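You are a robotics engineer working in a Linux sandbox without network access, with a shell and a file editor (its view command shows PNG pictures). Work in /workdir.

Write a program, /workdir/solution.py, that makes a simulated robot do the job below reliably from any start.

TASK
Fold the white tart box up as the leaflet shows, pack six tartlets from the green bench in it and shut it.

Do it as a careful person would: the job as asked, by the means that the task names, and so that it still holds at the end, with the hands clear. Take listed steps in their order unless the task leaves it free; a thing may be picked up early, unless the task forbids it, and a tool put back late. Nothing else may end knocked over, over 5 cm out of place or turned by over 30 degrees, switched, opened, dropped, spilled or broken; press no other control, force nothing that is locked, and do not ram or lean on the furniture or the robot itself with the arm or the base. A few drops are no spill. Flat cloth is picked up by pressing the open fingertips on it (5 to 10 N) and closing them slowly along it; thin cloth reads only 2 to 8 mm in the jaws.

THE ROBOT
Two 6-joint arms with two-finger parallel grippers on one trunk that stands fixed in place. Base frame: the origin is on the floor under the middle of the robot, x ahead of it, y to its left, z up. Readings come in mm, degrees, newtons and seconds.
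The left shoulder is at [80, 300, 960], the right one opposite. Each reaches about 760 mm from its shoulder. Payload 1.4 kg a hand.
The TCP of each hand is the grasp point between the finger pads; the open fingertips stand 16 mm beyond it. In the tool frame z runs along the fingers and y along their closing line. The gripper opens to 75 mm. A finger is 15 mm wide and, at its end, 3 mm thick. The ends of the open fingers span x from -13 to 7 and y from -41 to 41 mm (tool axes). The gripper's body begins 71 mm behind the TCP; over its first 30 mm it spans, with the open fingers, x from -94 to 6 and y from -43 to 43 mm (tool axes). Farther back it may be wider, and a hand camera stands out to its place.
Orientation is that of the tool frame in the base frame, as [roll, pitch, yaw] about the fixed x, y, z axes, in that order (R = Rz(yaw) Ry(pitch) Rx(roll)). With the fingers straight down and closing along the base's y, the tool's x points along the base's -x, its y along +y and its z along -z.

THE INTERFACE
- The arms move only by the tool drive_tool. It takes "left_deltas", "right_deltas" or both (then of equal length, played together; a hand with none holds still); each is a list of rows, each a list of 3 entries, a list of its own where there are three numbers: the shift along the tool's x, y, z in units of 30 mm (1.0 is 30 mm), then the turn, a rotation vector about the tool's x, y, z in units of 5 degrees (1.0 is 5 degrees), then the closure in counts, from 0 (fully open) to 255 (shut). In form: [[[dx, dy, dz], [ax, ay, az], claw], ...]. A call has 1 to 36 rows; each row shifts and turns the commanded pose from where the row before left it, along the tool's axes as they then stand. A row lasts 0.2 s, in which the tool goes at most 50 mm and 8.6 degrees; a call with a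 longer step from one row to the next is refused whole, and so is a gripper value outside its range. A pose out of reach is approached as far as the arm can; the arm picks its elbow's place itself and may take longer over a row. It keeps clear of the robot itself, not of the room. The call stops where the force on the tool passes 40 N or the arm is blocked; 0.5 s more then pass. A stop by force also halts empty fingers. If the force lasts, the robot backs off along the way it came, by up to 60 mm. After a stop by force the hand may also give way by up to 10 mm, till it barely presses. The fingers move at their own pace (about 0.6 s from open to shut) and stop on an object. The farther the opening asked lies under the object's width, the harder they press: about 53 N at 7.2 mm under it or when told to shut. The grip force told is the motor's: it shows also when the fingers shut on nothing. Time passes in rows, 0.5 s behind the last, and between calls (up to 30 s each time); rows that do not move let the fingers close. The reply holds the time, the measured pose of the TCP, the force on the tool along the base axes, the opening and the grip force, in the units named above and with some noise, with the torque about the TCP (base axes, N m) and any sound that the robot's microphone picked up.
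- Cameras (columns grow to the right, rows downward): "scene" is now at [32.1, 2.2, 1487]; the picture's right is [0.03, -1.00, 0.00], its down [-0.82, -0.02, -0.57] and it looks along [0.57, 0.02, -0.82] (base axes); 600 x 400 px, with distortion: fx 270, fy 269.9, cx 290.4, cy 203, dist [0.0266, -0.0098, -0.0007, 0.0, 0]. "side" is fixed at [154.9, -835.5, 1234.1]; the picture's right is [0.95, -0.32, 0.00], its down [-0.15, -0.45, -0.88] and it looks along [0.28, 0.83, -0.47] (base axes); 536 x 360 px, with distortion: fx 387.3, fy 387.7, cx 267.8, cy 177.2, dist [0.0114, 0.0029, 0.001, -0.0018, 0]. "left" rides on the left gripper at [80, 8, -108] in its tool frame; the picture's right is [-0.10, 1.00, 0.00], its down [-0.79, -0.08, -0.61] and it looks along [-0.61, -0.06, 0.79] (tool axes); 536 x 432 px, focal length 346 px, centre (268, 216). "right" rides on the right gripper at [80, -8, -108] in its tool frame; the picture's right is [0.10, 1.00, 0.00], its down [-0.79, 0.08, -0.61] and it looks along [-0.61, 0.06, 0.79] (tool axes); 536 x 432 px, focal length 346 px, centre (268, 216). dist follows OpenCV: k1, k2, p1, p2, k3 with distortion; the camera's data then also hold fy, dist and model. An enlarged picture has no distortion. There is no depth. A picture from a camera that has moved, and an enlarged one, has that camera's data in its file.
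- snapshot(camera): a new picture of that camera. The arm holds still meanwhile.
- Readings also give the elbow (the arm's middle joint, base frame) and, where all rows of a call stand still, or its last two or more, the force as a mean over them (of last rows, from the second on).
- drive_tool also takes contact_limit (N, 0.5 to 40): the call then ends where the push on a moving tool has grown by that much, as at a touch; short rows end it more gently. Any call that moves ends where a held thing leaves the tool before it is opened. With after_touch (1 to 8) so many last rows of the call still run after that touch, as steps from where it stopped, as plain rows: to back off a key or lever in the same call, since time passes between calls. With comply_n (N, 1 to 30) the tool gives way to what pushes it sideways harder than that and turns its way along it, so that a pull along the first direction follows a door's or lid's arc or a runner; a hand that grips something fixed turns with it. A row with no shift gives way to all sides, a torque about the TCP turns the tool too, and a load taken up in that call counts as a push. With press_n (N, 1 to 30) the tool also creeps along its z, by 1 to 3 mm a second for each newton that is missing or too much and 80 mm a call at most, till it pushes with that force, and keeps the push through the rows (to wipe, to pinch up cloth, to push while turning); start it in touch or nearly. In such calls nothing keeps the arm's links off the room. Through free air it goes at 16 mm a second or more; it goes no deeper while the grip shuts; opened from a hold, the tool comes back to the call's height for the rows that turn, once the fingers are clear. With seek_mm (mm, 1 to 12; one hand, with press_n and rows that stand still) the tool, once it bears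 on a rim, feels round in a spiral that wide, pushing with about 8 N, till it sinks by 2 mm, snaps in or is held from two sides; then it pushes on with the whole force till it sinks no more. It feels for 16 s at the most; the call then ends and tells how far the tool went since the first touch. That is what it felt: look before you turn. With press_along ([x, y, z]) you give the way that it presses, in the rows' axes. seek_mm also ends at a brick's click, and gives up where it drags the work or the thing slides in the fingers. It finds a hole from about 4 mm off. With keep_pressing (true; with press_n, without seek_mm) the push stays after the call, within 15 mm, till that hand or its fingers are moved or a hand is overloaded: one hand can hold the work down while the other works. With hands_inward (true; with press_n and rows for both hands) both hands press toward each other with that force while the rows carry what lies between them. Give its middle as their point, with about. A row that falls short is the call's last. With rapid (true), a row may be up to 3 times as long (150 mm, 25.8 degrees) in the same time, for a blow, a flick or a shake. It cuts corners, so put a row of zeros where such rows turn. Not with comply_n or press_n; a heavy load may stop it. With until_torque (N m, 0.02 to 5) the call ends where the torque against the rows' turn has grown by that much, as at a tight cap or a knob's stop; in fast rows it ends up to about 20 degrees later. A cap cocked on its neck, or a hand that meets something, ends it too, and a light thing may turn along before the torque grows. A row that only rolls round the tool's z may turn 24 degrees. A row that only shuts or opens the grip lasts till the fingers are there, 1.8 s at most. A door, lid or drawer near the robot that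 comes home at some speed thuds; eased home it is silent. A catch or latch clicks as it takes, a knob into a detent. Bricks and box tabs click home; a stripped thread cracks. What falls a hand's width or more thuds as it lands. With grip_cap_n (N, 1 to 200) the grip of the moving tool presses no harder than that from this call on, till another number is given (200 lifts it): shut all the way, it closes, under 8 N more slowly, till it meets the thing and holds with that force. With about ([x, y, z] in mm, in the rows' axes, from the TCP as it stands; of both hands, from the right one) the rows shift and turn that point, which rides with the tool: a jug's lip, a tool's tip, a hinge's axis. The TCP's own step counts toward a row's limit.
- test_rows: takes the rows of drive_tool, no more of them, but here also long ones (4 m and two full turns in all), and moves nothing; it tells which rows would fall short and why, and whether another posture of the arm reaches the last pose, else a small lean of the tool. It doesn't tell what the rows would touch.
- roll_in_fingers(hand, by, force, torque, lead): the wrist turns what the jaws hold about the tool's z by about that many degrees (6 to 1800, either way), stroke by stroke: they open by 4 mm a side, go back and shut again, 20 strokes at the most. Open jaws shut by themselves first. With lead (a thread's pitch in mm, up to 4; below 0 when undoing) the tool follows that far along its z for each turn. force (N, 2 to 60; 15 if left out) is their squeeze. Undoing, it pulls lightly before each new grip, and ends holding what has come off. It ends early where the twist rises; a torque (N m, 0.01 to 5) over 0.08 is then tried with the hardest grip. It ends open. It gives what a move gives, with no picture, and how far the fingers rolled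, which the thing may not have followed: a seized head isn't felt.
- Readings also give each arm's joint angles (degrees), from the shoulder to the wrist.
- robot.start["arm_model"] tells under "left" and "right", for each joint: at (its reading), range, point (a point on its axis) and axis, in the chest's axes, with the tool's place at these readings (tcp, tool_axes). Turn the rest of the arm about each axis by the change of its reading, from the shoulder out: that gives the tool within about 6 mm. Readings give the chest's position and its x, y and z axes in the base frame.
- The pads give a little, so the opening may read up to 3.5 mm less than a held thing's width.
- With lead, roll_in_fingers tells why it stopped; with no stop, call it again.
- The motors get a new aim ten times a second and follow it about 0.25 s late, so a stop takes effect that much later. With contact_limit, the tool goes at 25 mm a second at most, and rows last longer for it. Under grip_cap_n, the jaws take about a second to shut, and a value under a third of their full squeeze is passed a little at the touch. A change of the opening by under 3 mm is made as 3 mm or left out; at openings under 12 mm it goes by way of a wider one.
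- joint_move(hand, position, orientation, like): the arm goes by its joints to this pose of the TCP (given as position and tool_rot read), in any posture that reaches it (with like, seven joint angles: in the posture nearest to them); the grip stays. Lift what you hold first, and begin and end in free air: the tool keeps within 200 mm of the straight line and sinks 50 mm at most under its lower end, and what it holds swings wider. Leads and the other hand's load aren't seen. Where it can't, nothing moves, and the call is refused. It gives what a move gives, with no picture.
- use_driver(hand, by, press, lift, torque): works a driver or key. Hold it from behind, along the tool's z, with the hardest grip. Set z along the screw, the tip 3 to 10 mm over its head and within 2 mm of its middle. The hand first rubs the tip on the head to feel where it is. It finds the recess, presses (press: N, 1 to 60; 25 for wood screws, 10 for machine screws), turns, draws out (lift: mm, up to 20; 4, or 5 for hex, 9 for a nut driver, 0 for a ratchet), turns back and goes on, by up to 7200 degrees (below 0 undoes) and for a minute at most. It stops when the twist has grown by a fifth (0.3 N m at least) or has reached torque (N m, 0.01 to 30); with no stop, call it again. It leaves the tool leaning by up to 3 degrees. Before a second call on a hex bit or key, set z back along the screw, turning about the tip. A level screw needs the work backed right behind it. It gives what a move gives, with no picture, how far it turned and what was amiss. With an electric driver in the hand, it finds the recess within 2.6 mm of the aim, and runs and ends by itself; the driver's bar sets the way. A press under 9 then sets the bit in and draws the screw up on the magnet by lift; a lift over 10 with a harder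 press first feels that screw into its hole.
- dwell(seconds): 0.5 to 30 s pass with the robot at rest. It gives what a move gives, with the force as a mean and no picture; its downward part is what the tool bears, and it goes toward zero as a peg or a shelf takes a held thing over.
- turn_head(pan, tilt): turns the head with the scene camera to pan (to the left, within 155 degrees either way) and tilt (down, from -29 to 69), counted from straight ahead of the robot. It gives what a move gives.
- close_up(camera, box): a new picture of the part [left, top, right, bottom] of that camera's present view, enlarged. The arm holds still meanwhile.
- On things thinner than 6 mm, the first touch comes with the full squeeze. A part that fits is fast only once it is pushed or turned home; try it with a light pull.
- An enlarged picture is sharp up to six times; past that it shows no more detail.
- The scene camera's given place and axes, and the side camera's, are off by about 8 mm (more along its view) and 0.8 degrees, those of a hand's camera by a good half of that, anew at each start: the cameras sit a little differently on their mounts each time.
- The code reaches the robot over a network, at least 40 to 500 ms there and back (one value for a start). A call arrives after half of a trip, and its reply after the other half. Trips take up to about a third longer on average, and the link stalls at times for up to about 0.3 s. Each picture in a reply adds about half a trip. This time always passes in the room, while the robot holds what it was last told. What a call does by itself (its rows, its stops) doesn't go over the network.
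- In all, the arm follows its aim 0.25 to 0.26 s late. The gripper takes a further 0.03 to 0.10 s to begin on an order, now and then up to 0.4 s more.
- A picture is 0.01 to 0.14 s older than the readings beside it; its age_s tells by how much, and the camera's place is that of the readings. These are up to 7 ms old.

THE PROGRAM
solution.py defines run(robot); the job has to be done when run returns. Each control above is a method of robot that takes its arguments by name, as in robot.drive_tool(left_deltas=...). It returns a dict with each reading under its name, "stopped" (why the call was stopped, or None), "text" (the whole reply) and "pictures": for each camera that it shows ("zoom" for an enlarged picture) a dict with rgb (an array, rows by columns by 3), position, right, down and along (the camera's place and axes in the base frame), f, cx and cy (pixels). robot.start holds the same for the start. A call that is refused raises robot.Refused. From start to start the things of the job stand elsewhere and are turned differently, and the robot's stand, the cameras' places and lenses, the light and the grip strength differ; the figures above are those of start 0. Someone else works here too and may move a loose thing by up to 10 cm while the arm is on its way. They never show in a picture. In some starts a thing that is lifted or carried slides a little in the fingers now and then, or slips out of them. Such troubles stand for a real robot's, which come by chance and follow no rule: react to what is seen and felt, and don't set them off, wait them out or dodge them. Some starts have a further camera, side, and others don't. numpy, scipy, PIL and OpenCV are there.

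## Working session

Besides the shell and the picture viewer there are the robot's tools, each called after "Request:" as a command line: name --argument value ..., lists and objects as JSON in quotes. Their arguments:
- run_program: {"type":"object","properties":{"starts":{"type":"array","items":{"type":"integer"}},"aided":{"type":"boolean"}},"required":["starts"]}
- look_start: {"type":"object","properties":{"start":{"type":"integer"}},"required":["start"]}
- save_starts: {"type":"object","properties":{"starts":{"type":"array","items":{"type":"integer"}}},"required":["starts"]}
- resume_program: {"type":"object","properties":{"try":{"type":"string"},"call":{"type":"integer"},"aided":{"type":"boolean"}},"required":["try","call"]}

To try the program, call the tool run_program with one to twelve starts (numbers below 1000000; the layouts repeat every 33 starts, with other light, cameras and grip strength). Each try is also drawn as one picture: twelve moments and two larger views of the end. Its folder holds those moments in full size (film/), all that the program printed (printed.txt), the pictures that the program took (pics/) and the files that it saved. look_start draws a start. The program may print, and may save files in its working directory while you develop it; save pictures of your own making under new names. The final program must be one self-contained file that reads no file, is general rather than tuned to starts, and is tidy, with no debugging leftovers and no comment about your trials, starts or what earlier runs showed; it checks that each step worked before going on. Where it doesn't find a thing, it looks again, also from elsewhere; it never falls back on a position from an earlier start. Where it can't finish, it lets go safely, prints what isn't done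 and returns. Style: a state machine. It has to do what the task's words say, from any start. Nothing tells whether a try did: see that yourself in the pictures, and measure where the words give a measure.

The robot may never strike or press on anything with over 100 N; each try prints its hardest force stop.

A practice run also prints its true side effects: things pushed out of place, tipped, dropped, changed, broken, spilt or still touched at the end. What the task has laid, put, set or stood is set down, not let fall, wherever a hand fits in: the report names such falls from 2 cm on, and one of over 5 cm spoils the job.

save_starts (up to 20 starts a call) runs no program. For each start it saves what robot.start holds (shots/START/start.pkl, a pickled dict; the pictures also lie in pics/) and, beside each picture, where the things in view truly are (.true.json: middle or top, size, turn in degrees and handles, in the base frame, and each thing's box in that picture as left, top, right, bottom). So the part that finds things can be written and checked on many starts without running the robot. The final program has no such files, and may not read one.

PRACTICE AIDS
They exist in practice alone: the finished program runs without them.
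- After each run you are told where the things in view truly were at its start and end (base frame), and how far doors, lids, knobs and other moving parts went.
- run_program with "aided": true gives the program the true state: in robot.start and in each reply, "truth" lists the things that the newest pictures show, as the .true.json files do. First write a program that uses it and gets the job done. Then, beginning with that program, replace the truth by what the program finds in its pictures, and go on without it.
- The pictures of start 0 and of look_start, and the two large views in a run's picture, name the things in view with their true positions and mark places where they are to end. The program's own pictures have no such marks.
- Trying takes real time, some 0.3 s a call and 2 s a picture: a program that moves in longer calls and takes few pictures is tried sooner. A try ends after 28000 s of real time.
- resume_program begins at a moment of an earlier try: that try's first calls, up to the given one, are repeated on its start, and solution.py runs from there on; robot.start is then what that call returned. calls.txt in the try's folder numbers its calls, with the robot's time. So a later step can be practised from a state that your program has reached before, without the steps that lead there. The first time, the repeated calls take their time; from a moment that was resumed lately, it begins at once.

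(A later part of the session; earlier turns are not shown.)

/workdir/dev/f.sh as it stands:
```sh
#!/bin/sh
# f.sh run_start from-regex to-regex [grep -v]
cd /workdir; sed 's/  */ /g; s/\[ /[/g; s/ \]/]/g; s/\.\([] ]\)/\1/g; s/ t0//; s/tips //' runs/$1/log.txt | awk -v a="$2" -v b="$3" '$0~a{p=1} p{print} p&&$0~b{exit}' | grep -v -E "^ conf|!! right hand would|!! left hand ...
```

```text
start 8: the program ran to its end; ended at 1847 s after 825 calls; force stops 0; side effects: none; picture: runs/099_start8/film.png
truly, at the start (base frame, mm): white tart box middle [431.0, -85.0, 751.0], turned -175.0 degrees; tartlet middle [410.0, 164.0, 760.0], turned -93.0 degrees; white tart box inside top [432.0, -87.0, 753.0], turned -175.0 degrees; tartlet middle [369.0, 243.0, 760.0], turned -29.0 degrees; tartlet middle [496.0, 162.0, 760.0], turned -4.0 degrees; tartlet middle [609.0, 134.0, 760.0], turned 52.0 degrees; tartlet middle [622.0, 251.0, 760.0], turned 101.0 degrees; tartlet middle [453.0, 249.0, 760.0], turned 42.0 degrees; white tart box right side middle [303.0, -96.0, 751.0], turned to 0.0 degrees (shut 90.0, open 0.0); white tart box right back ear middle [312.0, -199.0, 751.0], turned to 0.0 degrees (shut 90.0, open 0.0); white tart box right front ear middle [294.0, 8.0, 751.0], turned to -0.0 degrees (shut 90.0, open 0.0); white tart box front wall middle [422.0, 18.0, 751.0], turned to -0.0 degrees (shut 90.0, open 0.0); white tart box back wall middle [441.0, -188.0, 751.0], turned to -0.0 degrees (shut 90.0, open 0.0); white tart box wall top middle [420.0, 46.0, 751.0], turned to -0.0 degrees (shut 90.0, open 0.0); white tart box inner wall middle [417.0, 73.0, 751.0], turned to -0.0 degrees (shut 90.0, open 0.0); white tart box right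 lid wing middle [332.0, -300.0, 751.0], turned to 0.0 degrees (shut 90.0, open 0.0)
truly, at the end (base frame, mm): white tart box middle [412.0, -126.0, 751.0], turned 173.0 degrees; tartlet middle [474.0, -110.0, 763.0], turned -73.0 degrees; white tart box inside top [412.0, -128.0, 753.0], turned 173.0 degrees; tartlet middle [358.0, -91.0, 763.0], turned -122.0 degrees; tartlet middle [351.0, -145.0, 763.0], turned -96.0 degrees; tartlet middle [464.0, -167.0, 763.0], turned 52.0 degrees; tartlet middle [415.0, -97.0, 763.0], turned 68.0 degrees; tartlet middle [407.0, -157.0, 763.0], turned 1.0 degrees; forked post middle [370.0, -680.0, 793.0], turned -90.0 degrees; forked post middle [370.0, -750.0, 793.0], turned -90.0 degrees; apple ring middle [473.0, -656.0, 760.0], turned -90.0 degrees; white tart box right back ear middle [327.0, -192.0, 776.0], turned to 89.4 degrees (shut 90.0, open 0.0); white tart box back wall middle [402.0, -205.0, 776.0], turned to 87.6 degrees (shut 90.0, open 0.0); small blue board middle [517.0, -700.0, 753.0], turned -90.0 degrees; white tart box left back ear middle [479.0, -211.0, 776.0], turned to 89.5 degrees (shut 90.0, open 0.0); apple ring middle [562.0, -656.0, 760.0], turned -90.0 degrees
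truly, parts that move: white tart box right side turns from 90 (shut) to 0 (open) degrees: 0 at the start, 0 to 137.4 on the way, 89.3 at the end; white tart box right back ear turns from 90 (shut) to 0 (open) degrees: 0 at the start, -4.3 to 154.1 on the way, 89.4 at the end; white tart box right front ear turns from 90 (shut) to 0 (open) degrees: -0 at the start, -4.2 to 149.1 on the way, 89.6 at the end; white tart box front wall turns from 90 (shut) to 0 (open) degrees: -0 at the start, -1.2 to 90.7 on the way, 89.6 at the end; white tart box back wall turns from 90 (shut) to 0 (open) degrees: -0 at the start, -1.3 to 90.6 on the way, 87.6 at the end; white tart box wall top turns from 90 (shut) to 0 (open) degrees: -0 at the start, -0.4 to 82.6 on the way, 77.7 at the end; white tart box inner wall turns from 90 (shut) to 0 (open) degrees: -0 at the start, -0 to 126.5 on the way, 101.3 at the end; white tart box right lid wing turns from 90 (shut) to 0 (open) degrees: 0 at the start, 0 to 154.2 on the way, 91.4 at the end
The box is folded, packed and shut.

start 11: the program ran to its end; ended at 2671 s after 1248 calls; force stops 0; side effects: tart box lid is still touched; tart box flap is still touched; picture: runs/099_start11/film.png
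truly, at the start (base frame, mm): white tart box middle [450.0, -313.0, 751.0], turned -172.0 degrees; tartlet middle [486.0, -63.0, 760.0], turned 9.0 degrees; white tart box inside top [450.0, -315.0, 753.0], turned -172.0 degrees; tartlet middle [562.0, 69.0, 760.0], turned 85.0 degrees; tartlet middle [466.0, 38.0, 760.0], turned 14.0 degrees; tartlet middle [371.0, 61.0, 760.0], turned -33.0 degrees; tartlet middle [584.0, -56.0, 760.0], turned 99.0 degrees; tartlet middle [402.0, -58.0, 760.0], turned -98.0 degrees; white tart box right front ear middle [308.0, -227.0, 751.0], turned to -0.0 degrees (shut 90.0, open 0.0); white tart box right side middle [322.0, -331.0, 751.0], turned to 0.0 degrees (shut 90.0, open 0.0); white tart box front wall middle [435.0, -210.0, 751.0], turned to -0.0 degrees (shut 90.0, open 0.0); white tart box wall top middle [432.0, -183.0, 751.0], turned to -0.0 degrees (shut 90.0, open 0.0); white tart box inner wall middle [428.0, -156.0, 751.0], turned to -0.0 degrees (shut 90.0, open 0.0); white tart box right back ear middle [337.0, -433.0, 751.0], turned to 0.0 degrees (shut 90.0, open 0.0); white tart box back wall middle [464.0, -416.0, 751.0], turned to -0.0 degrees (shut 90.0, open 0.0); white tart box left front ear middle [563.0, -191.0, 751.0], turned to -0.0 degrees (shut 90.0, open 0.0)
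truly, at the end (base frame, mm): white tart box middle [453.0, -168.0, 751.0], turned 174.0 degrees; tartlet middle [395.0, -129.0, 763.0], turned 53.0 degrees; white tart box inside top [452.0, -170.0, 753.0], turned 174.0 degrees; tartlet middle [452.0, -134.0, 763.0], turned 143.0 degrees; tartlet middle [510.0, -143.0, 763.0], turned -115.0 degrees; tartlet middle [448.0, -198.0, 763.0], turned -14.0 degrees; tartlet middle [506.0, -202.0, 763.0], turned -86.0 degrees; tartlet middle [389.0, -185.0, 763.0], turned 1.0 degrees; white tart box lid flap middle [460.0, -98.0, 819.0], turned to 74.3 degrees (shut 90.0, open 0.0); white tart box back wall middle [444.0, -249.0, 776.0], turned to 86.0 degrees (shut 90.0, open 0.0); white tart box wall top middle [461.0, -93.0, 801.0], turned to 76.1 degrees (shut 90.0, open 0.0); white tart box right back ear middle [368.0, -236.0, 776.0], turned to 89.4 degrees (shut 90.0, open 0.0); white tart box inner wall middle [460.0, -97.0, 778.0], turned to 102.9 degrees (shut 90.0, open 0.0); white tart box front wall middle [461.0, -90.0, 776.0], turned to 89.6 degrees (shut 90.0, open 0.0); white tart box lid middle [451.0, -179.0, 819.0], turned to 79.9 degrees (shut 90.0, open 0.0); white tart box left back ear middle [520.0, -252.0, 775.0], turned to 89.4 degrees (shut 90.0, open 0.0)
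truly, parts that move: white tart box right front ear turns from 90 (shut) to 0 (open) degrees: -0 at the start, -3.4 to 149.7 on the way, 89.6 at the end; white tart box right side turns from 90 (shut) to 0 (open) degrees: 0 at the start, 0 to 136.9 on the way, 90.2 at the end; white tart box front wall turns from 90 (shut) to 0 (open) degrees: -0 at the start, -3.9 to 90.7 on the way, 89.6 at the end; white tart box wall top turns from 90 (shut) to 0 (open) degrees: -0 at the start, -0.6 to 82.7 on the way, 76.1 at the end; white tart box inner wall turns from 90 (shut) to 0 (open) degrees: -0 at the start, -0 to 126.7 on the way, 102.9 at the end; white tart box right back ear turns from 90 (shut) to 0 (open) degrees: 0 at the start, -3.5 to 154.4 on the way, 89.4 at the end; white tart box back wall turns from 90 (shut) to 0 (open) degrees: -0 at the start, -0.8 to 90.6 on the way, 86 at the end; white tart box left front ear turns from 90 (shut) to 0 (open) degrees: -0 at the start, -29 to 140 on the way, 89.6 at the end
Setback in locking the front wall: a row fell short
Setback in shutting the box: the flap did not go in behind the front wall
Setback in shutting the box: the box cannot be made out
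Setback in shutting the box: the flap did not go in behind the front wall
Setback in shutting the box: the flap did not go in behind the front wall
Setback in shutting the box: the flap did not go in behind the front wall

start 14: the program ran to its end; ended at 1454 s after 827 calls; force stops 0; side effects: tartlet broken; picture: runs/099_start14/film.png
truly, at the start (base frame, mm): white tart box middle [346.0, -171.0, 751.0], turned 150.0 degrees; tartlet middle [390.0, 75.0, 760.0], turned -10.0 degrees; white tart box inside top [346.0, -173.0, 753.0], turned 150.0 degrees; tartlet middle [476.0, 140.0, 760.0], turned 94.0 degrees; tartlet middle [295.0, 68.0, 760.0], turned -92.0 degrees; tartlet middle [560.0, 89.0, 760.0], turned 62.0 degrees; tartlet middle [375.0, 153.0, 760.0], turned 41.0 degrees; tartlet middle [290.0, 192.0, 760.0], turned -80.0 degrees; white tart box right side middle [235.0, -107.0, 751.0], turned to 0.0 degrees (shut 90.0, open 0.0); white tart box front wall middle [398.0, -81.0, 751.0], turned to -0.0 degrees (shut 90.0, open 0.0); white tart box right front ear middle [287.0, -16.0, 751.0], turned to -0.0 degrees (shut 90.0, open 0.0); white tart box wall top middle [412.0, -57.0, 751.0], turned to -0.0 degrees (shut 90.0, open 0.0); white tart box inner wall middle [425.0, -33.0, 751.0], turned to -0.0 degrees (shut 90.0, open 0.0); white tart box back wall middle [295.0, -261.0, 751.0], turned to -0.0 degrees (shut 90.0, open 0.0); white tart box right back ear middle [184.0, -197.0, 751.0], turned to 0.0 degrees (shut 90.0, open 0.0); white tart box left side middle [458.0, -235.0, 751.0], turned to 0.0 degrees (shut 90.0, open 0.0)
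truly, at the end (base frame, mm): white tart box middle [398.0, -140.0, 751.0], turned 177.0 degrees; tartlet middle [342.0, -111.0, 763.0], turned 165.0 degrees; white tart box inside top [398.0, -142.0, 753.0], turned 177.0 degrees; tartlet middle [451.0, -174.0, 763.0], turned -72.0 degrees; tartlet middle [456.0, -120.0, 763.0], turned -72.0 degrees; tartlet middle [342.0, -164.0, 763.0], turned -33.0 degrees; tartlet middle [404.0, -111.0, 763.0], turned 125.0 degrees; tartlet middle [398.0, -172.0, 763.0], turned -44.0 degrees; blue cooling block middle [225.0, 745.0, 785.0], turned 0.0 degrees; white tart box right back ear middle [318.0, -212.0, 776.0], turned to 89.4 degrees (shut 90.0, open 0.0); forked post middle [270.0, -780.0, 793.0], turned -90.0 degrees; white tart box back wall middle [394.0, -220.0, 776.0], turned to 87.4 degrees (shut 90.0, open 0.0); apple ring middle [373.0, -756.0, 760.0], turned -90.0 degrees; white tart box left back ear middle [470.0, -220.0, 775.0], turned to 89.5 degrees (shut 90.0, open 0.0); white tart box right lid wing middle [299.0, -138.0, 782.0], turned to 91.0 degrees (shut 90.0, open 0.0); white tart box right side middle [295.0, -134.0, 776.0], turned to 90.1 degrees (shut 90.0, open 0.0)
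truly, parts that move: white tart box right side turns from 90 (shut) to 0 (open) degrees: 0 at the start, 0 to 137.1 on the way, 90.1 at the end; white tart box front wall turns from 90 (shut) to 0 (open) degrees: -0 at the start, -5.7 to 90.6 on the way, 89.5 at the end; white tart box right front ear turns from 90 (shut) to 0 (open) degrees: -0 at the start, -3.8 to 149.3 on the way, 89.6 at the end; white tart box wall top turns from 90 (shut) to 0 (open) degrees: -0 at the start, -0.5 to 85.7 on the way, 80.2 at the end; white tart box inner wall turns from 90 (shut) to 0 (open) degrees: -0 at the start, -0 to 126.3 on the way, 98.9 at the end; white tart box back wall turns from 90 (shut) to 0 (open) degrees: -0 at the start, -0.8 to 90.6 on the way, 87.4 at the end; white tart box right back ear turns from 90 (shut) to 0 (open) degrees: 0 at the start, -3.9 to 154.8 on the way, 89.4 at the end; white tart box left side turns from 90 (shut) to 0 (open) degrees: 0 at the start, 0 to 148.1 on the way, 91.5 at the end
The box is folded, packed and shut.

start 15: the program ran to its end; ended at 1571 s after 793 calls; force stops 0; side effects: none; picture: runs/099_start15/film.png
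truly, at the start (base frame, mm): white tart box middle [427.0, -174.0, 751.0], turned 179.0 degrees; tartlet middle [333.0, 153.0, 760.0], turned -59.0 degrees; white tart box inside top [427.0, -176.0, 753.0], turned 179.0 degrees; tartlet middle [431.0, 196.0, 760.0], turned 55.0 degrees; tartlet middle [313.0, 77.0, 760.0], turned -83.0 degrees; tartlet middle [599.0, 83.0, 760.0], turned 88.0 degrees; tartlet middle [419.0, 67.0, 760.0], turned -20.0 degrees; tartlet middle [553.0, 166.0, 760.0], turned 123.0 degrees; white tart box right front ear middle [300.0, -68.0, 751.0], turned to -0.0 degrees (shut 90.0, open 0.0); white tart box right side middle [299.0, -173.0, 751.0], turned to 0.0 degrees (shut 90.0, open 0.0); white tart box front wall middle [429.0, -71.0, 751.0], turned to -0.0 degrees (shut 90.0, open 0.0); white tart box wall top middle [429.0, -43.0, 751.0], turned to -0.0 degrees (shut 90.0, open 0.0); white tart box inner wall middle [429.0, -15.0, 751.0], turned to -0.0 degrees (shut 90.0, open 0.0); white tart box right back ear middle [297.0, -276.0, 751.0], turned to 0.0 degrees (shut 90.0, open 0.0); white tart box back wall middle [426.0, -278.0, 751.0], turned to -0.0 degrees (shut 90.0, open 0.0); white tart box left front ear middle [557.0, -71.0, 751.0], turned to -0.0 degrees (shut 90.0, open 0.0)
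truly, at the end (base frame, mm): white tart box middle [404.0, -138.0, 751.0], turned 175.0 degrees; tartlet middle [459.0, -173.0, 763.0], turned -13.0 degrees; white tart box inside top [404.0, -140.0, 753.0], turned 175.0 degrees; tartlet middle [344.0, -166.0, 763.0], turned -133.0 degrees; tartlet middle [463.0, -119.0, 763.0], turned -44.0 degrees; tartlet middle [344.0, -105.0, 763.0], turned -35.0 degrees; tartlet middle [408.0, -109.0, 763.0], turned 138.0 degrees; tartlet middle [401.0, -170.0, 763.0], turned -9.0 degrees; blue cooling block middle [275.0, 745.0, 785.0], turned 0.0 degrees; forked post middle [320.0, -780.0, 793.0], turned -90.0 degrees; white tart box right back ear middle [321.0, -208.0, 776.0], turned to 89.4 degrees (shut 90.0, open 0.0); white tart box back wall middle [397.0, -218.0, 776.0], turned to 87.5 degrees (shut 90.0, open 0.0); white tart box left back ear middle [473.0, -220.0, 775.0], turned to 89.5 degrees (shut 90.0, open 0.0); white tart box right lid wing middle [305.0, -134.0, 781.0], turned to 92.3 degrees (shut 90.0, open 0.0); forked post middle [320.0, -850.0, 793.0], turned -90.0 degrees; white tart box right side middle [300.0, -130.0, 776.0], turned to 89.4 degrees (shut 90.0, open 0.0)
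truly, parts that move: white tart box right front ear turns from 90 (shut) to 0 (open) degrees: -0 at the start, -3.8 to 150 on the way, 89.6 at the end; white tart box right side turns from 90 (shut) to 0 (open) degrees: 0 at the start, 0 to 137.1 on the way, 89.4 at the end; white tart box front wall turns from 90 (shut) to 0 (open) degrees: -0 at the start, -2.5 to 90.6 on the way, 89.5 at the end; white tart box wall top turns from 90 (shut) to 0 (open) degrees: -0 at the start, -0.3 to 86.7 on the way, 80.5 at the end; white tart box inner wall turns from 90 (shut) to 0 (open) degrees: -0 at the start, -0 to 126.1 on the way, 98.6 at the end; white tart box right back ear turns from 90 (shut) to 0 (open) degrees: 0 at the start, -3.9 to 154.6 on the way, 89.4 at the end; white tart box back wall turns from 90 (shut) to 0 (open) degrees: -0 at the start, -1.2 to 90.6 on the way, 87.5 at the end; white tart box left front ear turns from 90 (shut) to 0 (open) degrees: -0 at the start, -27.8 to 147.4 on the way, 89.6 at the end
The box is folded, packed and shut.

start 16: the program ran to its end; ended at 1957 s after 899 calls; force stops 0; side effects: none; picture: runs/099_start16/film.png
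truly, at the start (base frame, mm): white tart box middle [370.0, -342.0, 751.0], turned -171.0 degrees; tartlet middle [453.0, 23.0, 760.0], turned 70.0 degrees; white tart box inside top [370.0, -344.0, 753.0], turned -171.0 degrees; tartlet middle [375.0, 26.0, 760.0], turned 2.0 degrees; tartlet middle [467.0, 132.0, 760.0], turned 115.0 degrees; tartlet middle [268.0, 24.0, 760.0], turned -18.0 degrees; tartlet middle [434.0, -89.0, 760.0], turned -74.0 degrees; tartlet middle [289.0, 128.0, 760.0], turned 36.0 degrees; white tart box wall top middle [350.0, -212.0, 751.0], turned to -0.0 degrees (shut 90.0, open 0.0); white tart box front wall middle [354.0, -239.0, 751.0], turned to -0.0 degrees (shut 90.0, open 0.0); white tart box inner wall middle [346.0, -185.0, 751.0], turned to -0.0 degrees (shut 90.0, open 0.0); white tart box right front ear middle [227.0, -258.0, 751.0], turned to -0.0 degrees (shut 90.0, open 0.0); white tart box right side middle [243.0, -362.0, 751.0], turned to 0.0 degrees (shut 90.0, open 0.0); white tart box left front ear middle [481.0, -218.0, 751.0], turned to -0.0 degrees (shut 90.0, open 0.0); white tart box left side middle [497.0, -322.0, 751.0], turned to 0.0 degrees (shut 90.0, open 0.0); white tart box back wall middle [386.0, -444.0, 751.0], turned to -0.0 degrees (shut 90.0, open 0.0)
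truly, at the end (base frame, mm): white tart box middle [397.0, -135.0, 751.0], turned 170.0 degrees; tartlet middle [333.0, -159.0, 763.0], turned 107.0 degrees; white tart box inside top [396.0, -136.0, 753.0], turned 170.0 degrees; tartlet middle [400.0, -110.0, 763.0], turned 35.0 degrees; tartlet middle [391.0, -167.0, 763.0], turned -156.0 degrees; tartlet middle [455.0, -125.0, 763.0], turned -34.0 degrees; tartlet middle [446.0, -176.0, 763.0], turned 24.0 degrees; tartlet middle [345.0, -101.0, 763.0], turned 133.0 degrees; blue cooling block middle [225.0, 695.0, 785.0], turned 0.0 degrees; white tart box right back ear middle [309.0, -197.0, 776.0], turned to 89.4 degrees (shut 90.0, open 0.0); white tart box back wall middle [383.0, -214.0, 776.0], turned to 87.5 degrees (shut 90.0, open 0.0); forked post middle [270.0, -830.0, 793.0], turned -90.0 degrees; white tart box left back ear middle [459.0, -222.0, 775.0], turned to 89.5 degrees (shut 90.0, open 0.0); apple ring middle [373.0, -805.0, 760.0], turned -90.0 degrees; white tart box right lid wing middle [298.0, -122.0, 781.0], turned to 91.0 degrees (shut 90.0, open 0.0); white tart box lid middle [396.0, -142.0, 800.0], turned to 93.0 degrees (shut 90.0, open 0.0)
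truly, parts that move: white tart box wall top turns from 90 (shut) to 0 (open) degrees: -0 at the start, -0.3 to 82.4 on the way, 77.3 at the end; white tart box front wall turns from 90 (shut) to 0 (open) degrees: -0 at the start, -2.5 to 90.7 on the way, 89.6 at the end; white tart box inner wall turns from 90 (shut) to 0 (open) degrees: -0 at the start, -0 to 126.8 on the way, 101.7 at the end; white tart box right front ear turns from 90 (shut) to 0 (open) degrees: -0 at the start, -3.3 to 149.6 on the way, 89.6 at the end; white tart box right side turns from 90 (shut) to 0 (open) degrees: 0 at the start, 0 to 136.8 on the way, 90.2 at the end; white tart box left front ear turns from 90 (shut) to 0 (open) degrees: -0 at the start, -26.7 to 142.1 on the way, 89.6 at the end; white tart box left side turns from 90 (shut) to 0 (open) degrees: 0 at the start, 0 to 147.2 on the way, 91.2 at the end; white tart box back wall turns from 90 (shut) to 0 (open) degrees: -0 at the start, -1.3 to 90.6 on the way, 87.5 at the end
The box is folded, packed and shut.

start 17: the program ran to its end; ended at 1556 s after 873 calls; force stops 0; side effects: none; picture: runs/099_start17/film.png
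truly, at the start (base frame, mm): white tart box middle [402.0, -122.0, 751.0], turned -174.0 degrees; tartlet middle [440.0, 127.0, 760.0], turned 2.0 degrees; white tart box inside top [403.0, -123.0, 753.0], turned -174.0 degrees; tartlet middle [440.0, 205.0, 760.0], turned 30.0 degrees; tartlet middle [548.0, 113.0, 760.0], turned 61.0 degrees; tartlet middle [354.0, 240.0, 760.0], turned -36.0 degrees; tartlet middle [327.0, 125.0, 760.0], turned -84.0 degrees; tartlet middle [552.0, 233.0, 760.0], turned 138.0 degrees; white tart box right front ear middle [263.0, -32.0, 751.0], turned to -0.0 degrees (shut 90.0, open 0.0); white tart box right side middle [274.0, -136.0, 751.0], turned to 0.0 degrees (shut 90.0, open 0.0); white tart box front wall middle [391.0, -18.0, 751.0], turned to -0.0 degrees (shut 90.0, open 0.0); white tart box wall top middle [388.0, 9.0, 751.0], turned to -0.0 degrees (shut 90.0, open 0.0); white tart box inner wall middle [385.0, 36.0, 751.0], turned to -0.0 degrees (shut 90.0, open 0.0); white tart box right back ear middle [286.0, -238.0, 751.0], turned to 0.0 degrees (shut 90.0, open 0.0); white tart box back wall middle [414.0, -225.0, 751.0], turned to -0.0 degrees (shut 90.0, open 0.0); white tart box left front ear middle [518.0, -3.0, 751.0], turned to -0.0 degrees (shut 90.0, open 0.0)
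truly, at the end (base frame, mm): white tart box middle [397.0, -141.0, 751.0], turned 174.0 degrees; tartlet middle [455.0, -123.0, 763.0], turned -137.0 degrees; white tart box inside top [397.0, -142.0, 753.0], turned 174.0 degrees; tartlet middle [340.0, -104.0, 763.0], turned -90.0 degrees; tartlet middle [335.0, -164.0, 763.0], turned -43.0 degrees; tartlet middle [451.0, -182.0, 763.0], turned 52.0 degrees; tartlet middle [397.0, -109.0, 763.0], turned 82.0 degrees; tartlet middle [392.0, -168.0, 763.0], turned 102.0 degrees; forked post middle [320.0, -730.0, 793.0], turned -90.0 degrees; white tart box right back ear middle [312.0, -208.0, 776.0], turned to 89.4 degrees (shut 90.0, open 0.0); apple ring middle [423.0, -706.0, 760.0], turned -90.0 degrees; white tart box back wall middle [388.0, -220.0, 776.0], turned to 87.4 degrees (shut 90.0, open 0.0); forked post middle [320.0, -800.0, 793.0], turned -90.0 degrees; blue cooling block middle [275.0, 795.0, 785.0], turned 0.0 degrees; white tart box left back ear middle [464.0, -224.0, 775.0], turned to 89.5 degrees (shut 90.0, open 0.0); white tart box right lid wing middle [298.0, -134.0, 781.0], turned to 91.5 degrees (shut 90.0, open 0.0)
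truly, parts that move: white tart box right front ear turns from 90 (shut) to 0 (open) degrees: -0 at the start, -4.4 to 150.6 on the way, 89.6 at the end; white tart box right side turns from 90 (shut) to 0 (open) degrees: 0 at the start, 0 to 137.5 on the way, 89.3 at the end; white tart box front wall turns from 90 (shut) to 0 (open) degrees: -0 at the start, -1.9 to 90.7 on the way, 89.5 at the end; white tart box wall top turns from 90 (shut) to 0 (open) degrees: -0 at the start, -0.3 to 86.1 on the way, 81.2 at the end; white tart box inner wall turns from 90 (shut) to 0 (open) degrees: -0 at the start, -0 to 126.6 on the way, 97.9 at the end; white tart box right back ear turns from 90 (shut) to 0 (open) degrees: 0 at the start, -4.5 to 154.3 on the way, 89.4 at the end; white tart box back wall turns from 90 (shut) to 0 (open) degrees: -0 at the start, -1.2 to 90.6 on the way, 87.4 at the end; white tart box left front ear turns from 90 (shut) to 0 (open) degrees: -0 at the start, -32.9 to 148.4 on the way, 89.6 at the end
The box is folded, packed and shut.

start 18: the program ran to its end; ended at 1876 s after 909 calls; force stops 0; side effects: none; picture: runs/099_start18/film.png
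truly, at the start (base frame, mm): white tart box middle [440.0, -259.0, 751.0], turned -176.0 degrees; tartlet middle [335.0, 91.0, 760.0], turned -82.0 degrees; white tart box inside top [440.0, -261.0, 753.0], turned -176.0 degrees; tartlet middle [293.0, -53.0, 760.0], turned -101.0 degrees; tartlet middle [604.0, -8.0, 760.0], turned 147.0 degrees; tartlet middle [422.0, -28.0, 760.0], turned -6.0 degrees; tartlet middle [520.0, -25.0, 760.0], turned 70.0 degrees; tartlet middle [414.0, 93.0, 760.0], turned 50.0 degrees; white tart box right side middle [312.0, -269.0, 751.0], turned to 0.0 degrees (shut 90.0, open 0.0); white tart box right front ear middle [304.0, -164.0, 751.0], turned to -0.0 degrees (shut 90.0, open 0.0); white tart box front wall middle [432.0, -156.0, 751.0], turned to -0.0 degrees (shut 90.0, open 0.0); white tart box wall top middle [430.0, -128.0, 751.0], turned to -0.0 degrees (shut 90.0, open 0.0); white tart box right back ear middle [319.0, -372.0, 751.0], turned to 0.0 degrees (shut 90.0, open 0.0); white tart box inner wall middle [428.0, -101.0, 751.0], turned to -0.0 degrees (shut 90.0, open 0.0); white tart box back wall middle [448.0, -363.0, 751.0], turned to -0.0 degrees (shut 90.0, open 0.0); white tart box left side middle [568.0, -250.0, 751.0], turned to 0.0 degrees (shut 90.0, open 0.0)
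truly, at the end (base frame, mm): white tart box middle [408.0, -139.0, 751.0], turned 176.0 degrees; tartlet middle [410.0, -113.0, 763.0], turned -173.0 degrees; white tart box inside top [408.0, -141.0, 753.0], turned 176.0 degrees; tartlet middle [410.0, -172.0, 763.0], turned 39.0 degrees; tartlet middle [355.0, -110.0, 763.0], turned -69.0 degrees; tartlet middle [467.0, -125.0, 763.0], turned -51.0 degrees; tartlet middle [466.0, -177.0, 763.0], turned -30.0 degrees; tartlet middle [353.0, -168.0, 763.0], turned -65.0 degrees; blue cooling block middle [275.0, 645.0, 785.0], turned 0.0 degrees; white tart box right back ear middle [327.0, -210.0, 776.0], turned to 89.4 degrees (shut 90.0, open 0.0); white tart box back wall middle [403.0, -219.0, 776.0], turned to 87.4 degrees (shut 90.0, open 0.0); green top plate middle [275.0, 795.0, 760.0], turned 0.0 degrees; white carrier base middle [70.0, 750.0, 805.0], turned 0.0 degrees; white tart box left back ear middle [479.0, -220.0, 775.0], turned to 89.5 degrees (shut 90.0, open 0.0); white tart box right lid wing middle [309.0, -137.0, 782.0], turned to 90.2 degrees (shut 90.0, open 0.0); white tart box right side middle [304.0, -132.0, 776.0], turned to 89.6 degrees (shut 90.0, open 0.0)
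truly, parts that move: white tart box right side turns from 90 (shut) to 0 (open) degrees: 0 at the start, 0 to 141.7 on the way, 89.6 at the end; white tart box right front ear turns from 90 (shut) to 0 (open) degrees: -0 at the start, -11.9 to 149.5 on the way, 89.6 at the end; white tart box front wall turns from 90 (shut) to 0 (open) degrees: -0 at the start, -2.1 to 90.7 on the way, 89.6 at the end; white tart box wall top turns from 90 (shut) to 0 (open) degrees: -0 at the start, -0.4 to 81.8 on the way, 77.2 at the end; white tart box right back ear turns from 90 (shut) to 0 (open) degrees: 0 at the start, -12.1 to 154.3 on the way, 89.4 at the end; white tart box inner wall turns from 90 (shut) to 0 (open) degrees: -0 at the start, -0 to 126.4 on the way, 101.8 at the end; white tart box back wall turns from 90 (shut) to 0 (open) degrees: -0 at the start, -1.1 to 90.6 on the way, 87.4 at the end; white tart box left side turns from 90 (shut) to 0 (open) degrees: 0 at the start, 0 to 148 on the way, 91.1 at the end
The box is folded, packed and shut.

start 19: the program ran to its end; ended at 1894 s after 1018 calls; force stops 0; side effects: tartlet broken; picture: runs/099_start19/film.png
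truly, at the start (base frame, mm): white tart box middle [511.0, -299.0, 751.0], turned 156.0 degrees; tartlet middle [451.0, 75.0, 760.0], turned -56.0 degrees; white tart box inside top [511.0, -300.0, 753.0], turned 156.0 degrees; tartlet middle [619.0, 86.0, 760.0], turned 105.0 degrees; tartlet middle [615.0, -47.0, 760.0], turned 91.0 degrees; tartlet middle [538.0, 74.0, 760.0], turned 40.0 degrees; tartlet middle [450.0, -40.0, 760.0], turned -59.0 degrees; tartlet middle [533.0, -22.0, 760.0], turned -8.0 degrees; white tart box right side middle [394.0, -246.0, 751.0], turned to 0.0 degrees (shut 90.0, open 0.0); white tart box right front ear middle [437.0, -150.0, 751.0], turned to -0.0 degrees (shut 90.0, open 0.0); white tart box right back ear middle [352.0, -340.0, 751.0], turned to 0.0 degrees (shut 90.0, open 0.0); white tart box front wall middle [554.0, -204.0, 751.0], turned to -0.0 degrees (shut 90.0, open 0.0); white tart box back wall middle [469.0, -393.0, 751.0], turned to -0.0 degrees (shut 90.0, open 0.0); white tart box wall top middle [566.0, -179.0, 751.0], turned to -0.0 degrees (shut 90.0, open 0.0); white tart box inner wall middle [577.0, -154.0, 751.0], turned to -0.0 degrees (shut 90.0, open 0.0); white tart box right lid wing middle [319.0, -437.0, 751.0], turned to 0.0 degrees (shut 90.0, open 0.0)
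truly, at the end (base frame, mm): white tart box middle [438.0, -146.0, 751.0], turned 177.0 degrees; tartlet middle [383.0, -176.0, 763.0], turned 54.0 degrees; white tart box inside top [438.0, -148.0, 753.0], turned 177.0 degrees; tartlet middle [452.0, -116.0, 763.0], turned -180.0 degrees; tartlet middle [500.0, -126.0, 763.0], turned 35.0 degrees; tartlet middle [493.0, -185.0, 763.0], turned -106.0 degrees; tartlet middle [388.0, -117.0, 763.0], turned -37.0 degrees; tartlet middle [440.0, -180.0, 763.0], turned 14.0 degrees; blue cooling block middle [375.0, 645.0, 785.0], turned 0.0 degrees; white carrier base middle [170.0, 750.0, 805.0], turned 0.0 degrees; white tart box right back ear middle [357.0, -218.0, 776.0], turned to 89.4 degrees (shut 90.0, open 0.0); white tart box back wall middle [434.0, -226.0, 776.0], turned to 87.4 degrees (shut 90.0, open 0.0); green top plate middle [375.0, 795.0, 760.0], turned 0.0 degrees; white tart box right lid wing middle [339.0, -145.0, 781.0], turned to 91.5 degrees (shut 90.0, open 0.0); white tart box right side middle [334.0, -140.0, 776.0], turned to 89.6 degrees (shut 90.0, open 0.0); white tart box left back ear middle [510.0, -226.0, 776.0], turned to 89.4 degrees (shut 90.0, open 0.0)
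truly, parts that move: white tart box right side turns from 90 (shut) to 0 (open) degrees: 0 at the start, 0 to 128.2 on the way, 89.6 at the end; white tart box right front ear turns from 90 (shut) to 0 (open) degrees: -0 at the start, -0.2 to 149.9 on the way, 89.6 at the end; white tart box right back ear turns from 90 (shut) to 0 (open) degrees: 0 at the start, 0 to 154.7 on the way, 89.4 at the end; white tart box front wall turns from 90 (shut) to 0 (open) degrees: -0 at the start, -1.5 to 90.6 on the way, 89.5 at the end; white tart box back wall turns from 90 (shut) to 0 (open) degrees: -0 at the start, -1.3 to 90.6 on the way, 87.4 at the end; white tart box wall top turns from 90 (shut) to 0 (open) degrees: -0 at the start, -0.7 to 86.6 on the way, 79.3 at the end; white tart box inner wall turns from 90 (shut) to 0 (open) degrees: -0 at the start, -0 to 126 on the way, 99.7 at the end; white tart box right lid wing turns from 90 (shut) to 0 (open) degrees: 0 at the start, 0 to 154.4 on the way, 91.5 at the end
Setback in locking the front wall: a row fell short
The box is folded, packed and shut.

start 7: the program ran to its end; ended at 1255 s after 826 calls; force stops 0; side effects: tart box is still touched; tart box inner is still touched; picture: runs/099_start7/film.png
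truly, at the start (base frame, mm): white tart box middle [451.0, -178.0, 751.0], turned 173.0 degrees; tartlet middle [392.0, 79.0, 760.0], turned -86.0 degrees; white tart box inside top [451.0, -179.0, 753.0], turned 173.0 degrees; tartlet middle [586.0, 162.0, 760.0], turned 109.0 degrees; tartlet middle [479.0, 58.0, 760.0], turned -22.0 degrees; tartlet middle [635.0, 66.0, 760.0], turned 97.0 degrees; tartlet middle [481.0, 143.0, 760.0], turned 34.0 degrees; tartlet middle [392.0, 176.0, 760.0], turned -58.0 degrees; white tart box right front ear middle [337.0, -57.0, 751.0], turned to -0.0 degrees (shut 90.0, open 0.0); white tart box right side middle [324.0, -161.0, 751.0], turned to 0.0 degrees (shut 90.0, open 0.0); white tart box front wall middle [464.0, -75.0, 751.0], turned to -0.0 degrees (shut 90.0, open 0.0); white tart box wall top middle [468.0, -47.0, 751.0], turned to -0.0 degrees (shut 90.0, open 0.0); white tart box right back ear middle [311.0, -264.0, 751.0], turned to 0.0 degrees (shut 90.0, open 0.0); white tart box inner wall middle [472.0, -20.0, 751.0], turned to -0.0 degrees (shut 90.0, open 0.0); white tart box back wall middle [438.0, -280.0, 751.0], turned to -0.0 degrees (shut 90.0, open 0.0); white tart box right lid wing middle [308.0, -366.0, 751.0], turned to 0.0 degrees (shut 90.0, open 0.0)
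truly, at the end (base frame, mm): white tart box middle [365.0, -215.0, 751.0], turned 172.0 degrees; tartlet middle [392.0, 79.0, 760.0], turned -86.0 degrees; white tart box inside top [365.0, -217.0, 753.0], turned 172.0 degrees; tartlet middle [586.0, 162.0, 760.0], turned 109.0 degrees; tartlet middle [479.0, 58.0, 760.0], turned -22.0 degrees; tartlet middle [635.0, 66.0, 760.0], turned 97.0 degrees; tartlet middle [481.0, 143.0, 760.0], turned 34.0 degrees; tartlet middle [392.0, 176.0, 760.0], turned -58.0 degrees; white tart box left side middle [469.0, -230.0, 776.0], turned to 89.3 degrees (shut 90.0, open 0.0); white tart box inner wall middle [376.0, -145.0, 800.0], turned to 70.2 degrees (shut 90.0, open 0.0); white tart box right front ear middle [299.0, -140.0, 775.0], turned to 112.6 degrees (shut 90.0, open 0.0); white tart box wall top middle [379.0, -120.0, 800.0], turned to 49.2 degrees (shut 90.0, open 0.0); white tart box front wall middle [378.0, -127.0, 774.0], turned to 67.0 degrees (shut 90.0, open 0.0); white tart box left front ear middle [451.0, -150.0, 776.0], turned to 88.0 degrees (shut 90.0, open 0.0); white tart box left back ear middle [460.0, -333.0, 776.0], turned to -13.9 degrees (shut 90.0, open 0.0); white tart box right side middle [263.0, -200.0, 776.0], turned to 92.1 degrees (shut 90.0, open 0.0)
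truly, parts that move: white tart box right front ear turns from 90 (shut) to 0 (open) degrees: -0 at the start, -4.8 to 149 on the way, 112.6 at the end; white tart box right side turns from 90 (shut) to 0 (open) degrees: 0 at the start, 0 to 137.8 on the way, 92.1 at the end; white tart box front wall turns from 90 (shut) to 0 (open) degrees: -0 at the start, -1.3 to 90.7 on the way, 67 at the end; white tart box wall top turns from 90 (shut) to 0 (open) degrees: -0 at the start, -0.4 to 76.9 on the way, 49.2 at the end; white tart box right back ear turns from 90 (shut) to 0 (open) degrees: 0 at the start, -5 to 0 on the way, -0.8 at the end; white tart box inner wall turns from 90 (shut) to 0 (open) degrees: -0 at the start, -0 to 126.9 on the way, 70.2 at the end; white tart box back wall turns from 90 (shut) to 0 (open) degrees: -0 at the start, -1.3 to 0.1 on the way, 0 at the end; white tart box right lid wing turns from 90 (shut) to 0 (open) degrees: 0 at the start, 0 to 0.1 on the way, 0.1 at the end
Setback in locking the front wall: stopped in row 13 (left hand): the held thing left the tool; the commanded pose is now the measured one
Setback in locking the front wall: the jaws did not close on the rolled wall
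Setback in locking the front wall: a row fell short
Setback in locking the front wall: the jaws did not close on the rolled wall
Setback in locking the front wall: stopped in row 2 (left hand): the arm was blocked (hand on something outside); the commanded pose is now the measured one
Setback in locking the front wall: the jaws did not close on the rolled wall
```

```bash
cd /workdir; for n in 14 19; do echo == $n; W=150 dev/f.sh 099_start$n "finding the box" "packing the six" | grep -E "transfer|picked|> set|> left|!!|sight|load|SETB" ; done
```

```text
== 14
 !! stopped in row 6 (left hand): the held thing left the tool; the commanded pose is now the measured one
 !! heard: click, click
transfer right 0 [295.6 65.2] 57.2 [343.3 -114.9] -46.8
 sight [3.7 0.4 1.2]
 !! stopped in row 8 (right hand): the held thing left the tool; the commanded pose is now the measured one
 > picked tart-tcp [-0.9 0.1 -10.5] in box [112 -203 10] tilt 0.0 err [0.4 0.3 0.3] w 41.5 g 3.4
 load [-0.1 0.8 19.3] [1.8 0.4 -0]
 > set tart-tcp [-0.9 0.7 -8.9] in box [58 -26 15] tilt 1.0 err [0.2 -0.5 0.8] w 41.5 g 3.6
 > left tart-tcp [-3.6 -5.8 -72.1] in box [58 -26 13] tilt 0.0 err [2.9 6 0.1] w 55.4 g 0.0
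transfer right 16 [390.6 71.2] 58.3 [453.9 -178.3] -2.8
 sight [6 3.1 1.7]
 > picked tart-tcp [-3 0.3 -12] in box [16 -214 10] tilt 0.0 err [1.2 -0.3 0] w 42.9 g 2.4
 load [5.3 0.2 19.6] [-0.4 0.4 -0]
 > set tart-tcp [-2.1 0.7 -10.2] in box [-54 30 15] tilt 0.0 err [-0.4 0.8 1.2] w 42.9 g 2.4
 > left tart-tcp [-7.1 -0.2 -67.7] in box [-54 30 13] tilt 0.0 err [4.5 1.7 -5.4] w 55.1 g 0.0
transfer right 24 [291.8 187.8] 64.6 [457.1 -121.5] 74.2
 sight [5.2 5.1 2]
 > picked tart-tcp [-3.1 0.2 -13.9] in box [122 -327 10] tilt 0.0 err [1.9 0.2 1.4] w 43.5 g 1.8
 load [8.4 -0.9 20.2] [1.5 -1.1 0]
 > set tart-tcp [-1.2 -0.9 -11.9] in box [-58 -24 16] tilt 1.0 err [0.6 -1.4 2.3] w 43.5 g 1.4
 > left tart-tcp [-2.3 3.8 -73] in box [-56 -24 13] tilt 0.0 err [1.1 -4.3 -1.6] w 55.4 g 0.1
transfer left 24 [376.2 148.8] -25.6 [340 -172] -99.3
 sight [2.2 4 0.3]
 > picked tart-tcp [-0.1 0.2 -12] in box [38 -295 10] tilt 0.0 err [2.3 -0.1 1.2] w 43.8 g 1.9
 load [7.7 0.1 20.3] [0 -1.5 -0]
 > set tart-tcp [-4.2 2.9 -11.8] in box [55 26 13] tilt 0.0 err [-0.3 -0.5 -0.6] w 43.8 g 2.0
 > left tart-tcp [-8.3 -2.9 -79.6] in box [55 26 13] tilt 0.0 err [3.7 5.3 5.2] w 54.8 g 0.1
transfer left 24 [476.5 135.1] -21.6 [400.1 -118.4] 9.1
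 sight [4.2 3.5 1]
 !! stopped in row 7 (left hand): the held thing left the tool; the commanded pose is now the measured one
 > picked tart-tcp [1.5 1.2 -9.8] in box [-64 -288 10] tilt 0.0 err [-0.8 -0.7 -1.7] w 41.2 g 1.3
 load [9.1 -3.5 16.5] [-5.8 -5.5 0]
 > set tart-tcp [3.6 2.5 -9.3] in box [-3 -30 15] tilt 0.0 err [-0.3 -2.2 1.8] w 41.2 g 1.3
 > left tart-tcp [3.4 -0.9 -62.6] in box [-3 -30 13] tilt 0.0 err [-0.1 1.2 -8.9] w 55.1 g 0.1
transfer left 24 [560.1 83.9] -43.4 [246 -24] -70.1
 sight [5.5 1.1 1.6]
 > picked tart-tcp [-0.9 1.6 -10.6] in box [-152 -240 10] tilt 0.0 err [0.4 -0.8 -1.5] w 42.9 g 3.0
 load [4.8 0.7 18.7] [1.8 -1 -0]
 > set tart-tcp [2.4 2.8 -9.2] in box [157 -112 11] tilt 1.0 err [1.1 0.3 0.2] w 42.9 g 2.1
 > left tart-tcp [-0.7 1.1 -75] in box [157 -112 10] tilt 0.0 err [4.2 2.1 3] w 54.8 g 0.1
transfer right 0 [247.1 -24] 75.9 [397 -175.2] 0.3
 sight [2.5 -1.5 0.4]
 > picked tart-tcp [3.1 -0.3 -10] in box [156 -112 10] tilt 0.0 err [-1.1 1 0.6] w 43.8 g 2.1
 load [-0.7 -0.1 19.6] [-0.8 -0.1 -0]
 > set tart-tcp [1.8 1 -10.3] in box [-1 30 14] tilt 1.0 err [0 0.3 1] w 43.8 g 1.9
 > left tart-tcp [-4.9 -0.7 -70.5] in box [-1 30 13] tilt 0.0 err [6.7 2 -1.9] w 54.8 g 0.1
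== 19
transfer left 31 [534.4 -24] -34.3 [440 174] -18.3
 sight [0.6 3.7 0.2]
 > picked tart-tcp [2 3.3 -15.9] in box [92 -265 10] tilt 0.0 err [4.9 -0.7 5.4] w 43.5 g 1.7
 load [13.5 0.2 21.8] [2.4 -0.3 -0]
 > set tart-tcp [3.8 2.7 -17] in box [256 -404 10] tilt 0.0 err [1.2 0 0.3] w 43.5 g 2.1
 > left tart-tcp [-4.5 2.9 -82.5] in box [256 -404 10] tilt 0.0 err [9.5 -0.2 3.9] w 55.6 g 0.0
transfer left 0 [451.1 -41.4] 58.9 [476 246] -7.4
 sight [-0.8 1.3 0.8]
 > picked tart-tcp [4.2 -4.3 -9.6] in box [160 -211 10] tilt 0.0 err [-2.1 0.3 -0.2] w 42.4 g 2.5
 load [-1.5 -0.1 18.7] [-1.4 -0.1 -0]
 > set tart-tcp [7.3 1.6 -10] in box [254 -485 10] tilt 0.0 err [-0.7 0.3 0.3] w 42.4 g 3.2
 > left tart-tcp [2 1.8 -73.1] in box [254 -485 10] tilt 0.0 err [4.5 0.1 1.4] w 54.5 g 0.2
transfer right 43 [615.7 -48.2] 24.4 [530 156] 34.1
 sight [4.8 2.7 3.2]
 > picked tart-tcp [3 -4 -16] in box [6 -272 10] tilt 0.0 err [0.4 1.8 3.3] w 41.9 g 3.4
 load [8.7 -0.1 23.1] [5.9 3.9 -0]
 > set tart-tcp [4.3 -6.7 -12.7] in box [168 -416 15] tilt 1.0 err [2.8 -0 3.9] w 41.9 g 3.6
 > left tart-tcp [0.7 -6.5 -76.4] in box [169 -415 10] tilt 0.0 err [5.5 0.4 0.6] w 54.8 g 0.1
 !! stopped in row 5 (left hand): the held thing left the tool; the commanded pose is now the measured one
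 !! left hand out of reach, approached as far as the arm can: row 1 (row 1: the arm can't take that pose from this posture; short by 0.0 mm and 3.0 de
 !! heard: click, click
SETBACK a row fell short ['with_room:1965', 'roll_front:1597', 'lock_front:1637'] box[414 -210] y181 fw=90 wt=85 iw=94
 !! left hand out of reach, approached as far as the arm can: row 3 (row 3: the arm would meet the other arm; short by 12.0 mm and 1.0 degrees)
transfer right 24 [452 72] 43.5 [495.1 -181.3] -4.7
 sight [1.4 3.3 1.9]
 > picked tart-tcp [3.9 -3.7 -14.3] in box [-4 -219 10] tilt 0.0 err [-0.1 0.4 2] w 42.7 g 2.5
 load [5.3 0.1 22.3] [2.6 -0.1 -0]
 > set tart-tcp [4.7 -0.8 -12.1] in box [-56 33 15] tilt 1.0 err [-1.3 0.5 0.8] w 42.7 g 2.6
 > left tart-tcp [-2.5 -3.5 -77.7] in box [-56 33 13] tilt 0.0 err [5.9 3.2 2.5] w 54.8 g 0.2
transfer left 24 [538.4 71] -25.6 [383.7 -119.2] -102.3
 sight [-0.8 5.3 0.4]
 > picked tart-tcp [6.7 2.7 -12.4] in box [-90 -227 10] tilt 0.0 err [1.4 -0.3 1.5] w 42.4 g 3.3
 load [6.9 0.6 21] [0.8 -2 -0]
 > set tart-tcp [-0.1 3.9 -13] in box [52 -24 13] tilt 1.0 err [0.1 2.1 0.2] w 42.4 g 3.0
 > left tart-tcp [-4.4 -0.3 -72.4] in box [52 -24 13] tilt 0.0 err [4.4 6.4 -2.4] w 55.4 g 0.1
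transfer left 0 [442.2 170.7] -18.7 [386 12] -21.5
 sight [-2.3 6 0.6]
 > picked tart-tcp [6.8 2.9 -9.7] in box [12 -323 10] tilt 0.0 err [-0.5 0.2 0.1] w 42.1 g 3.0
 load [-0.8 0.3 19.1] [0.9 0.2 -0]
 > set tart-tcp [4.5 3.2 -9.8] in box [59 -157 11] tilt 0.0 err [-0.9 1.3 0.8] w 42.1 g 2.9
 > left tart-tcp [-0.3 5.1 -63.2] in box [59 -157 10] tilt 0.0 err [4 -0.6 -8.9] w 55.1 g 0.2
transfer right 8 [388.1 11.9] 43.5 [381.2 -176.2] 91.1
 sight [1.2 2.5 1.9]
 > picked tart-tcp [2.2 -2.8 -12.9] in box [57 -156 10] tilt 0.0 err [0.3 0.5 1.2] w 41.9 g 3.2
 load [2.1 -0.9 20.9] [1.9 0.7 -0]
 > set tart-tcp [-1.1 -4.7 -11] in box [52 34 15] tilt 0.0 err [1.8 -1.2 1.2] w 41.9 g 3.3
 > left tart-tcp [-2.9 0.3 -75.6] in box [53 34 13] tilt 0.0 err [3.7 -5.2 1.8] w 54.8 g 0.2
transfer left 8 [526.9 145.8] -18.3 [386 12] -41.5
 sight [-1.5 5.6 0.5]
 !! stopped in row 8 (left hand): the held thing left the tool; the commanded pose is now the measured one
 > picked tart-tcp [4.5 1 -12.1] in box [-74 -300 10] tilt 0.0 err [2.8 -0 1.8] w 41.6 g 3.9
 load [4.5 0.3 21.2] [1.5 -0.4 -0]
 > set tart-tcp [1.2 5 -12.2] in box [58 -156 11] tilt 1.0 err [-0.1 0.1 0.6] w 41.6 g 3.3
 > left tart-tcp [-2.1 3.9 -76.3] in box [58 -156 10] tilt 0.0 err [3.2 1.2 1.7] w 54.5 g 0.1
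transfer right 16 [388.5 11] 43.4 [497.7 -124.4] 1.9
 sight [0.2 2.3 1.6]
 > picked tart-tcp [4.3 -3.5 -11.4] in box [57 -155 10] tilt 0.0 err [-0.3 0.9 -0.6] w 43.2 g 1.8
 load [2.3 0 19.9] [2.5 0.2 -0]
 > set tart-tcp [4.2 -1.2 -10.1] in box [-57 -23 13] tilt 0.0 err [-0.1 0 -0.4] w 43.2 g 2.3
 > left tart-tcp [-4.3 -4.8 -77] in box [-57 -23 13] tilt 0.0 err [8.3 3.6 4.5] w 55.4 g 0.0
transfer left 31 [619.2 83.2] -21.2 [386 12] -41.5
 sight [0.7 5.5 0.3]
 !! stopped in row 7 (left hand): the held thing left the tool; the commanded pose is now the measured one
 > picked tart-tcp [7.8 2.1 -12.5] in box [-171 -244 10] tilt 0.0 err [1.2 -0 1.9] w 41.0 g 3.6
 load [8.1 0.6 21] [2.9 -1.1 -0]
 > set tart-tcp [5 5.6 -12.5] in box [59 -157 10] tilt 0.0 err [0.1 -0.2 -0.7] w 41.0 g 3.4
 > left tart-tcp [-2.4 4.9 -83.3] in box [59 -157 10] tilt 0.0 err [7.5 0.5 8.1] w 55.1 g 0.1
transfer right 0 [388 12.3] 43.6 [441.1 -179] -22.4
 sight [-0.2 2 1.6]
 !! stopped in row 9 (right hand): the held thing left the tool; the commanded pose is now the measured one
 > picked tart-tcp [5.5 -3.8 -9.7] in box [57 -156 10] tilt 0.0 err [-2.6 0.6 -1] w 41.9 g 1.1
 load [-3.5 1.5 18] [2.3 2.3 -0]
 > set tart-tcp [5 1.3 -8.1] in box [-4 35 14] tilt 1.0 err [-0.1 -0.7 0.4] w 41.9 g 0.7
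 > left tart-tcp [-2.7 -4.1 -69.8] in box [-4 35 12] tilt 0.0 err [7.7 4.7 -1.9] w 54.8 g 0.1
transfer left 0 [477.1 243.2] -7.8 [386 12] -21.5
 sight [-3.1 5.9 0.6]
 !! stopped in row 8 (left hand): the held thing left the tool; the commanded pose is now the measured one
 > picked tart-tcp [9.4 0.9 -10.5] in box [-19 -396 10] tilt 0.0 err [-1.2 -0.5 1] w 41.9 g 3.6
 load [-2.1 0.4 19.9] [1.8 0.1 -0]
 > set tart-tcp [6.6 2.2 -9.9] in box [58 -153 11] tilt 0.0 err [0.7 -1 -0] w 41.9 g 3.1
 > left tart-tcp [3.8 4 -68.6] in box [58 -153 10] tilt 0.0 err [3.5 -2.8 -4.3] w 54.8 g 0.0
transfer right 16 [388.9 8.3] 43.1 [443.8 -122] 4.9
 sight [0.2 2.6 1.6]
 > picked tart-tcp [4.4 -3.8 -10] in box [56 -152 10] tilt 0.0 err [-0.4 0.3 -2] w 42.4 g 4.0
 load [9.6 -6 16.2] [-6.8 -6.8 0]
 > set tart-tcp [4.3 -1.5 -8.9] in box [-11 -30 13] tilt 1.0 err [1.1 0.3 -0.1] w 42.4 g 2.9
 > left tart-tcp [-2.8 -2.5 -74.7] in box [-12 -30 13] tilt 0.0 err [8.3 2.3 3.7] w 54.5 g 0.0
```

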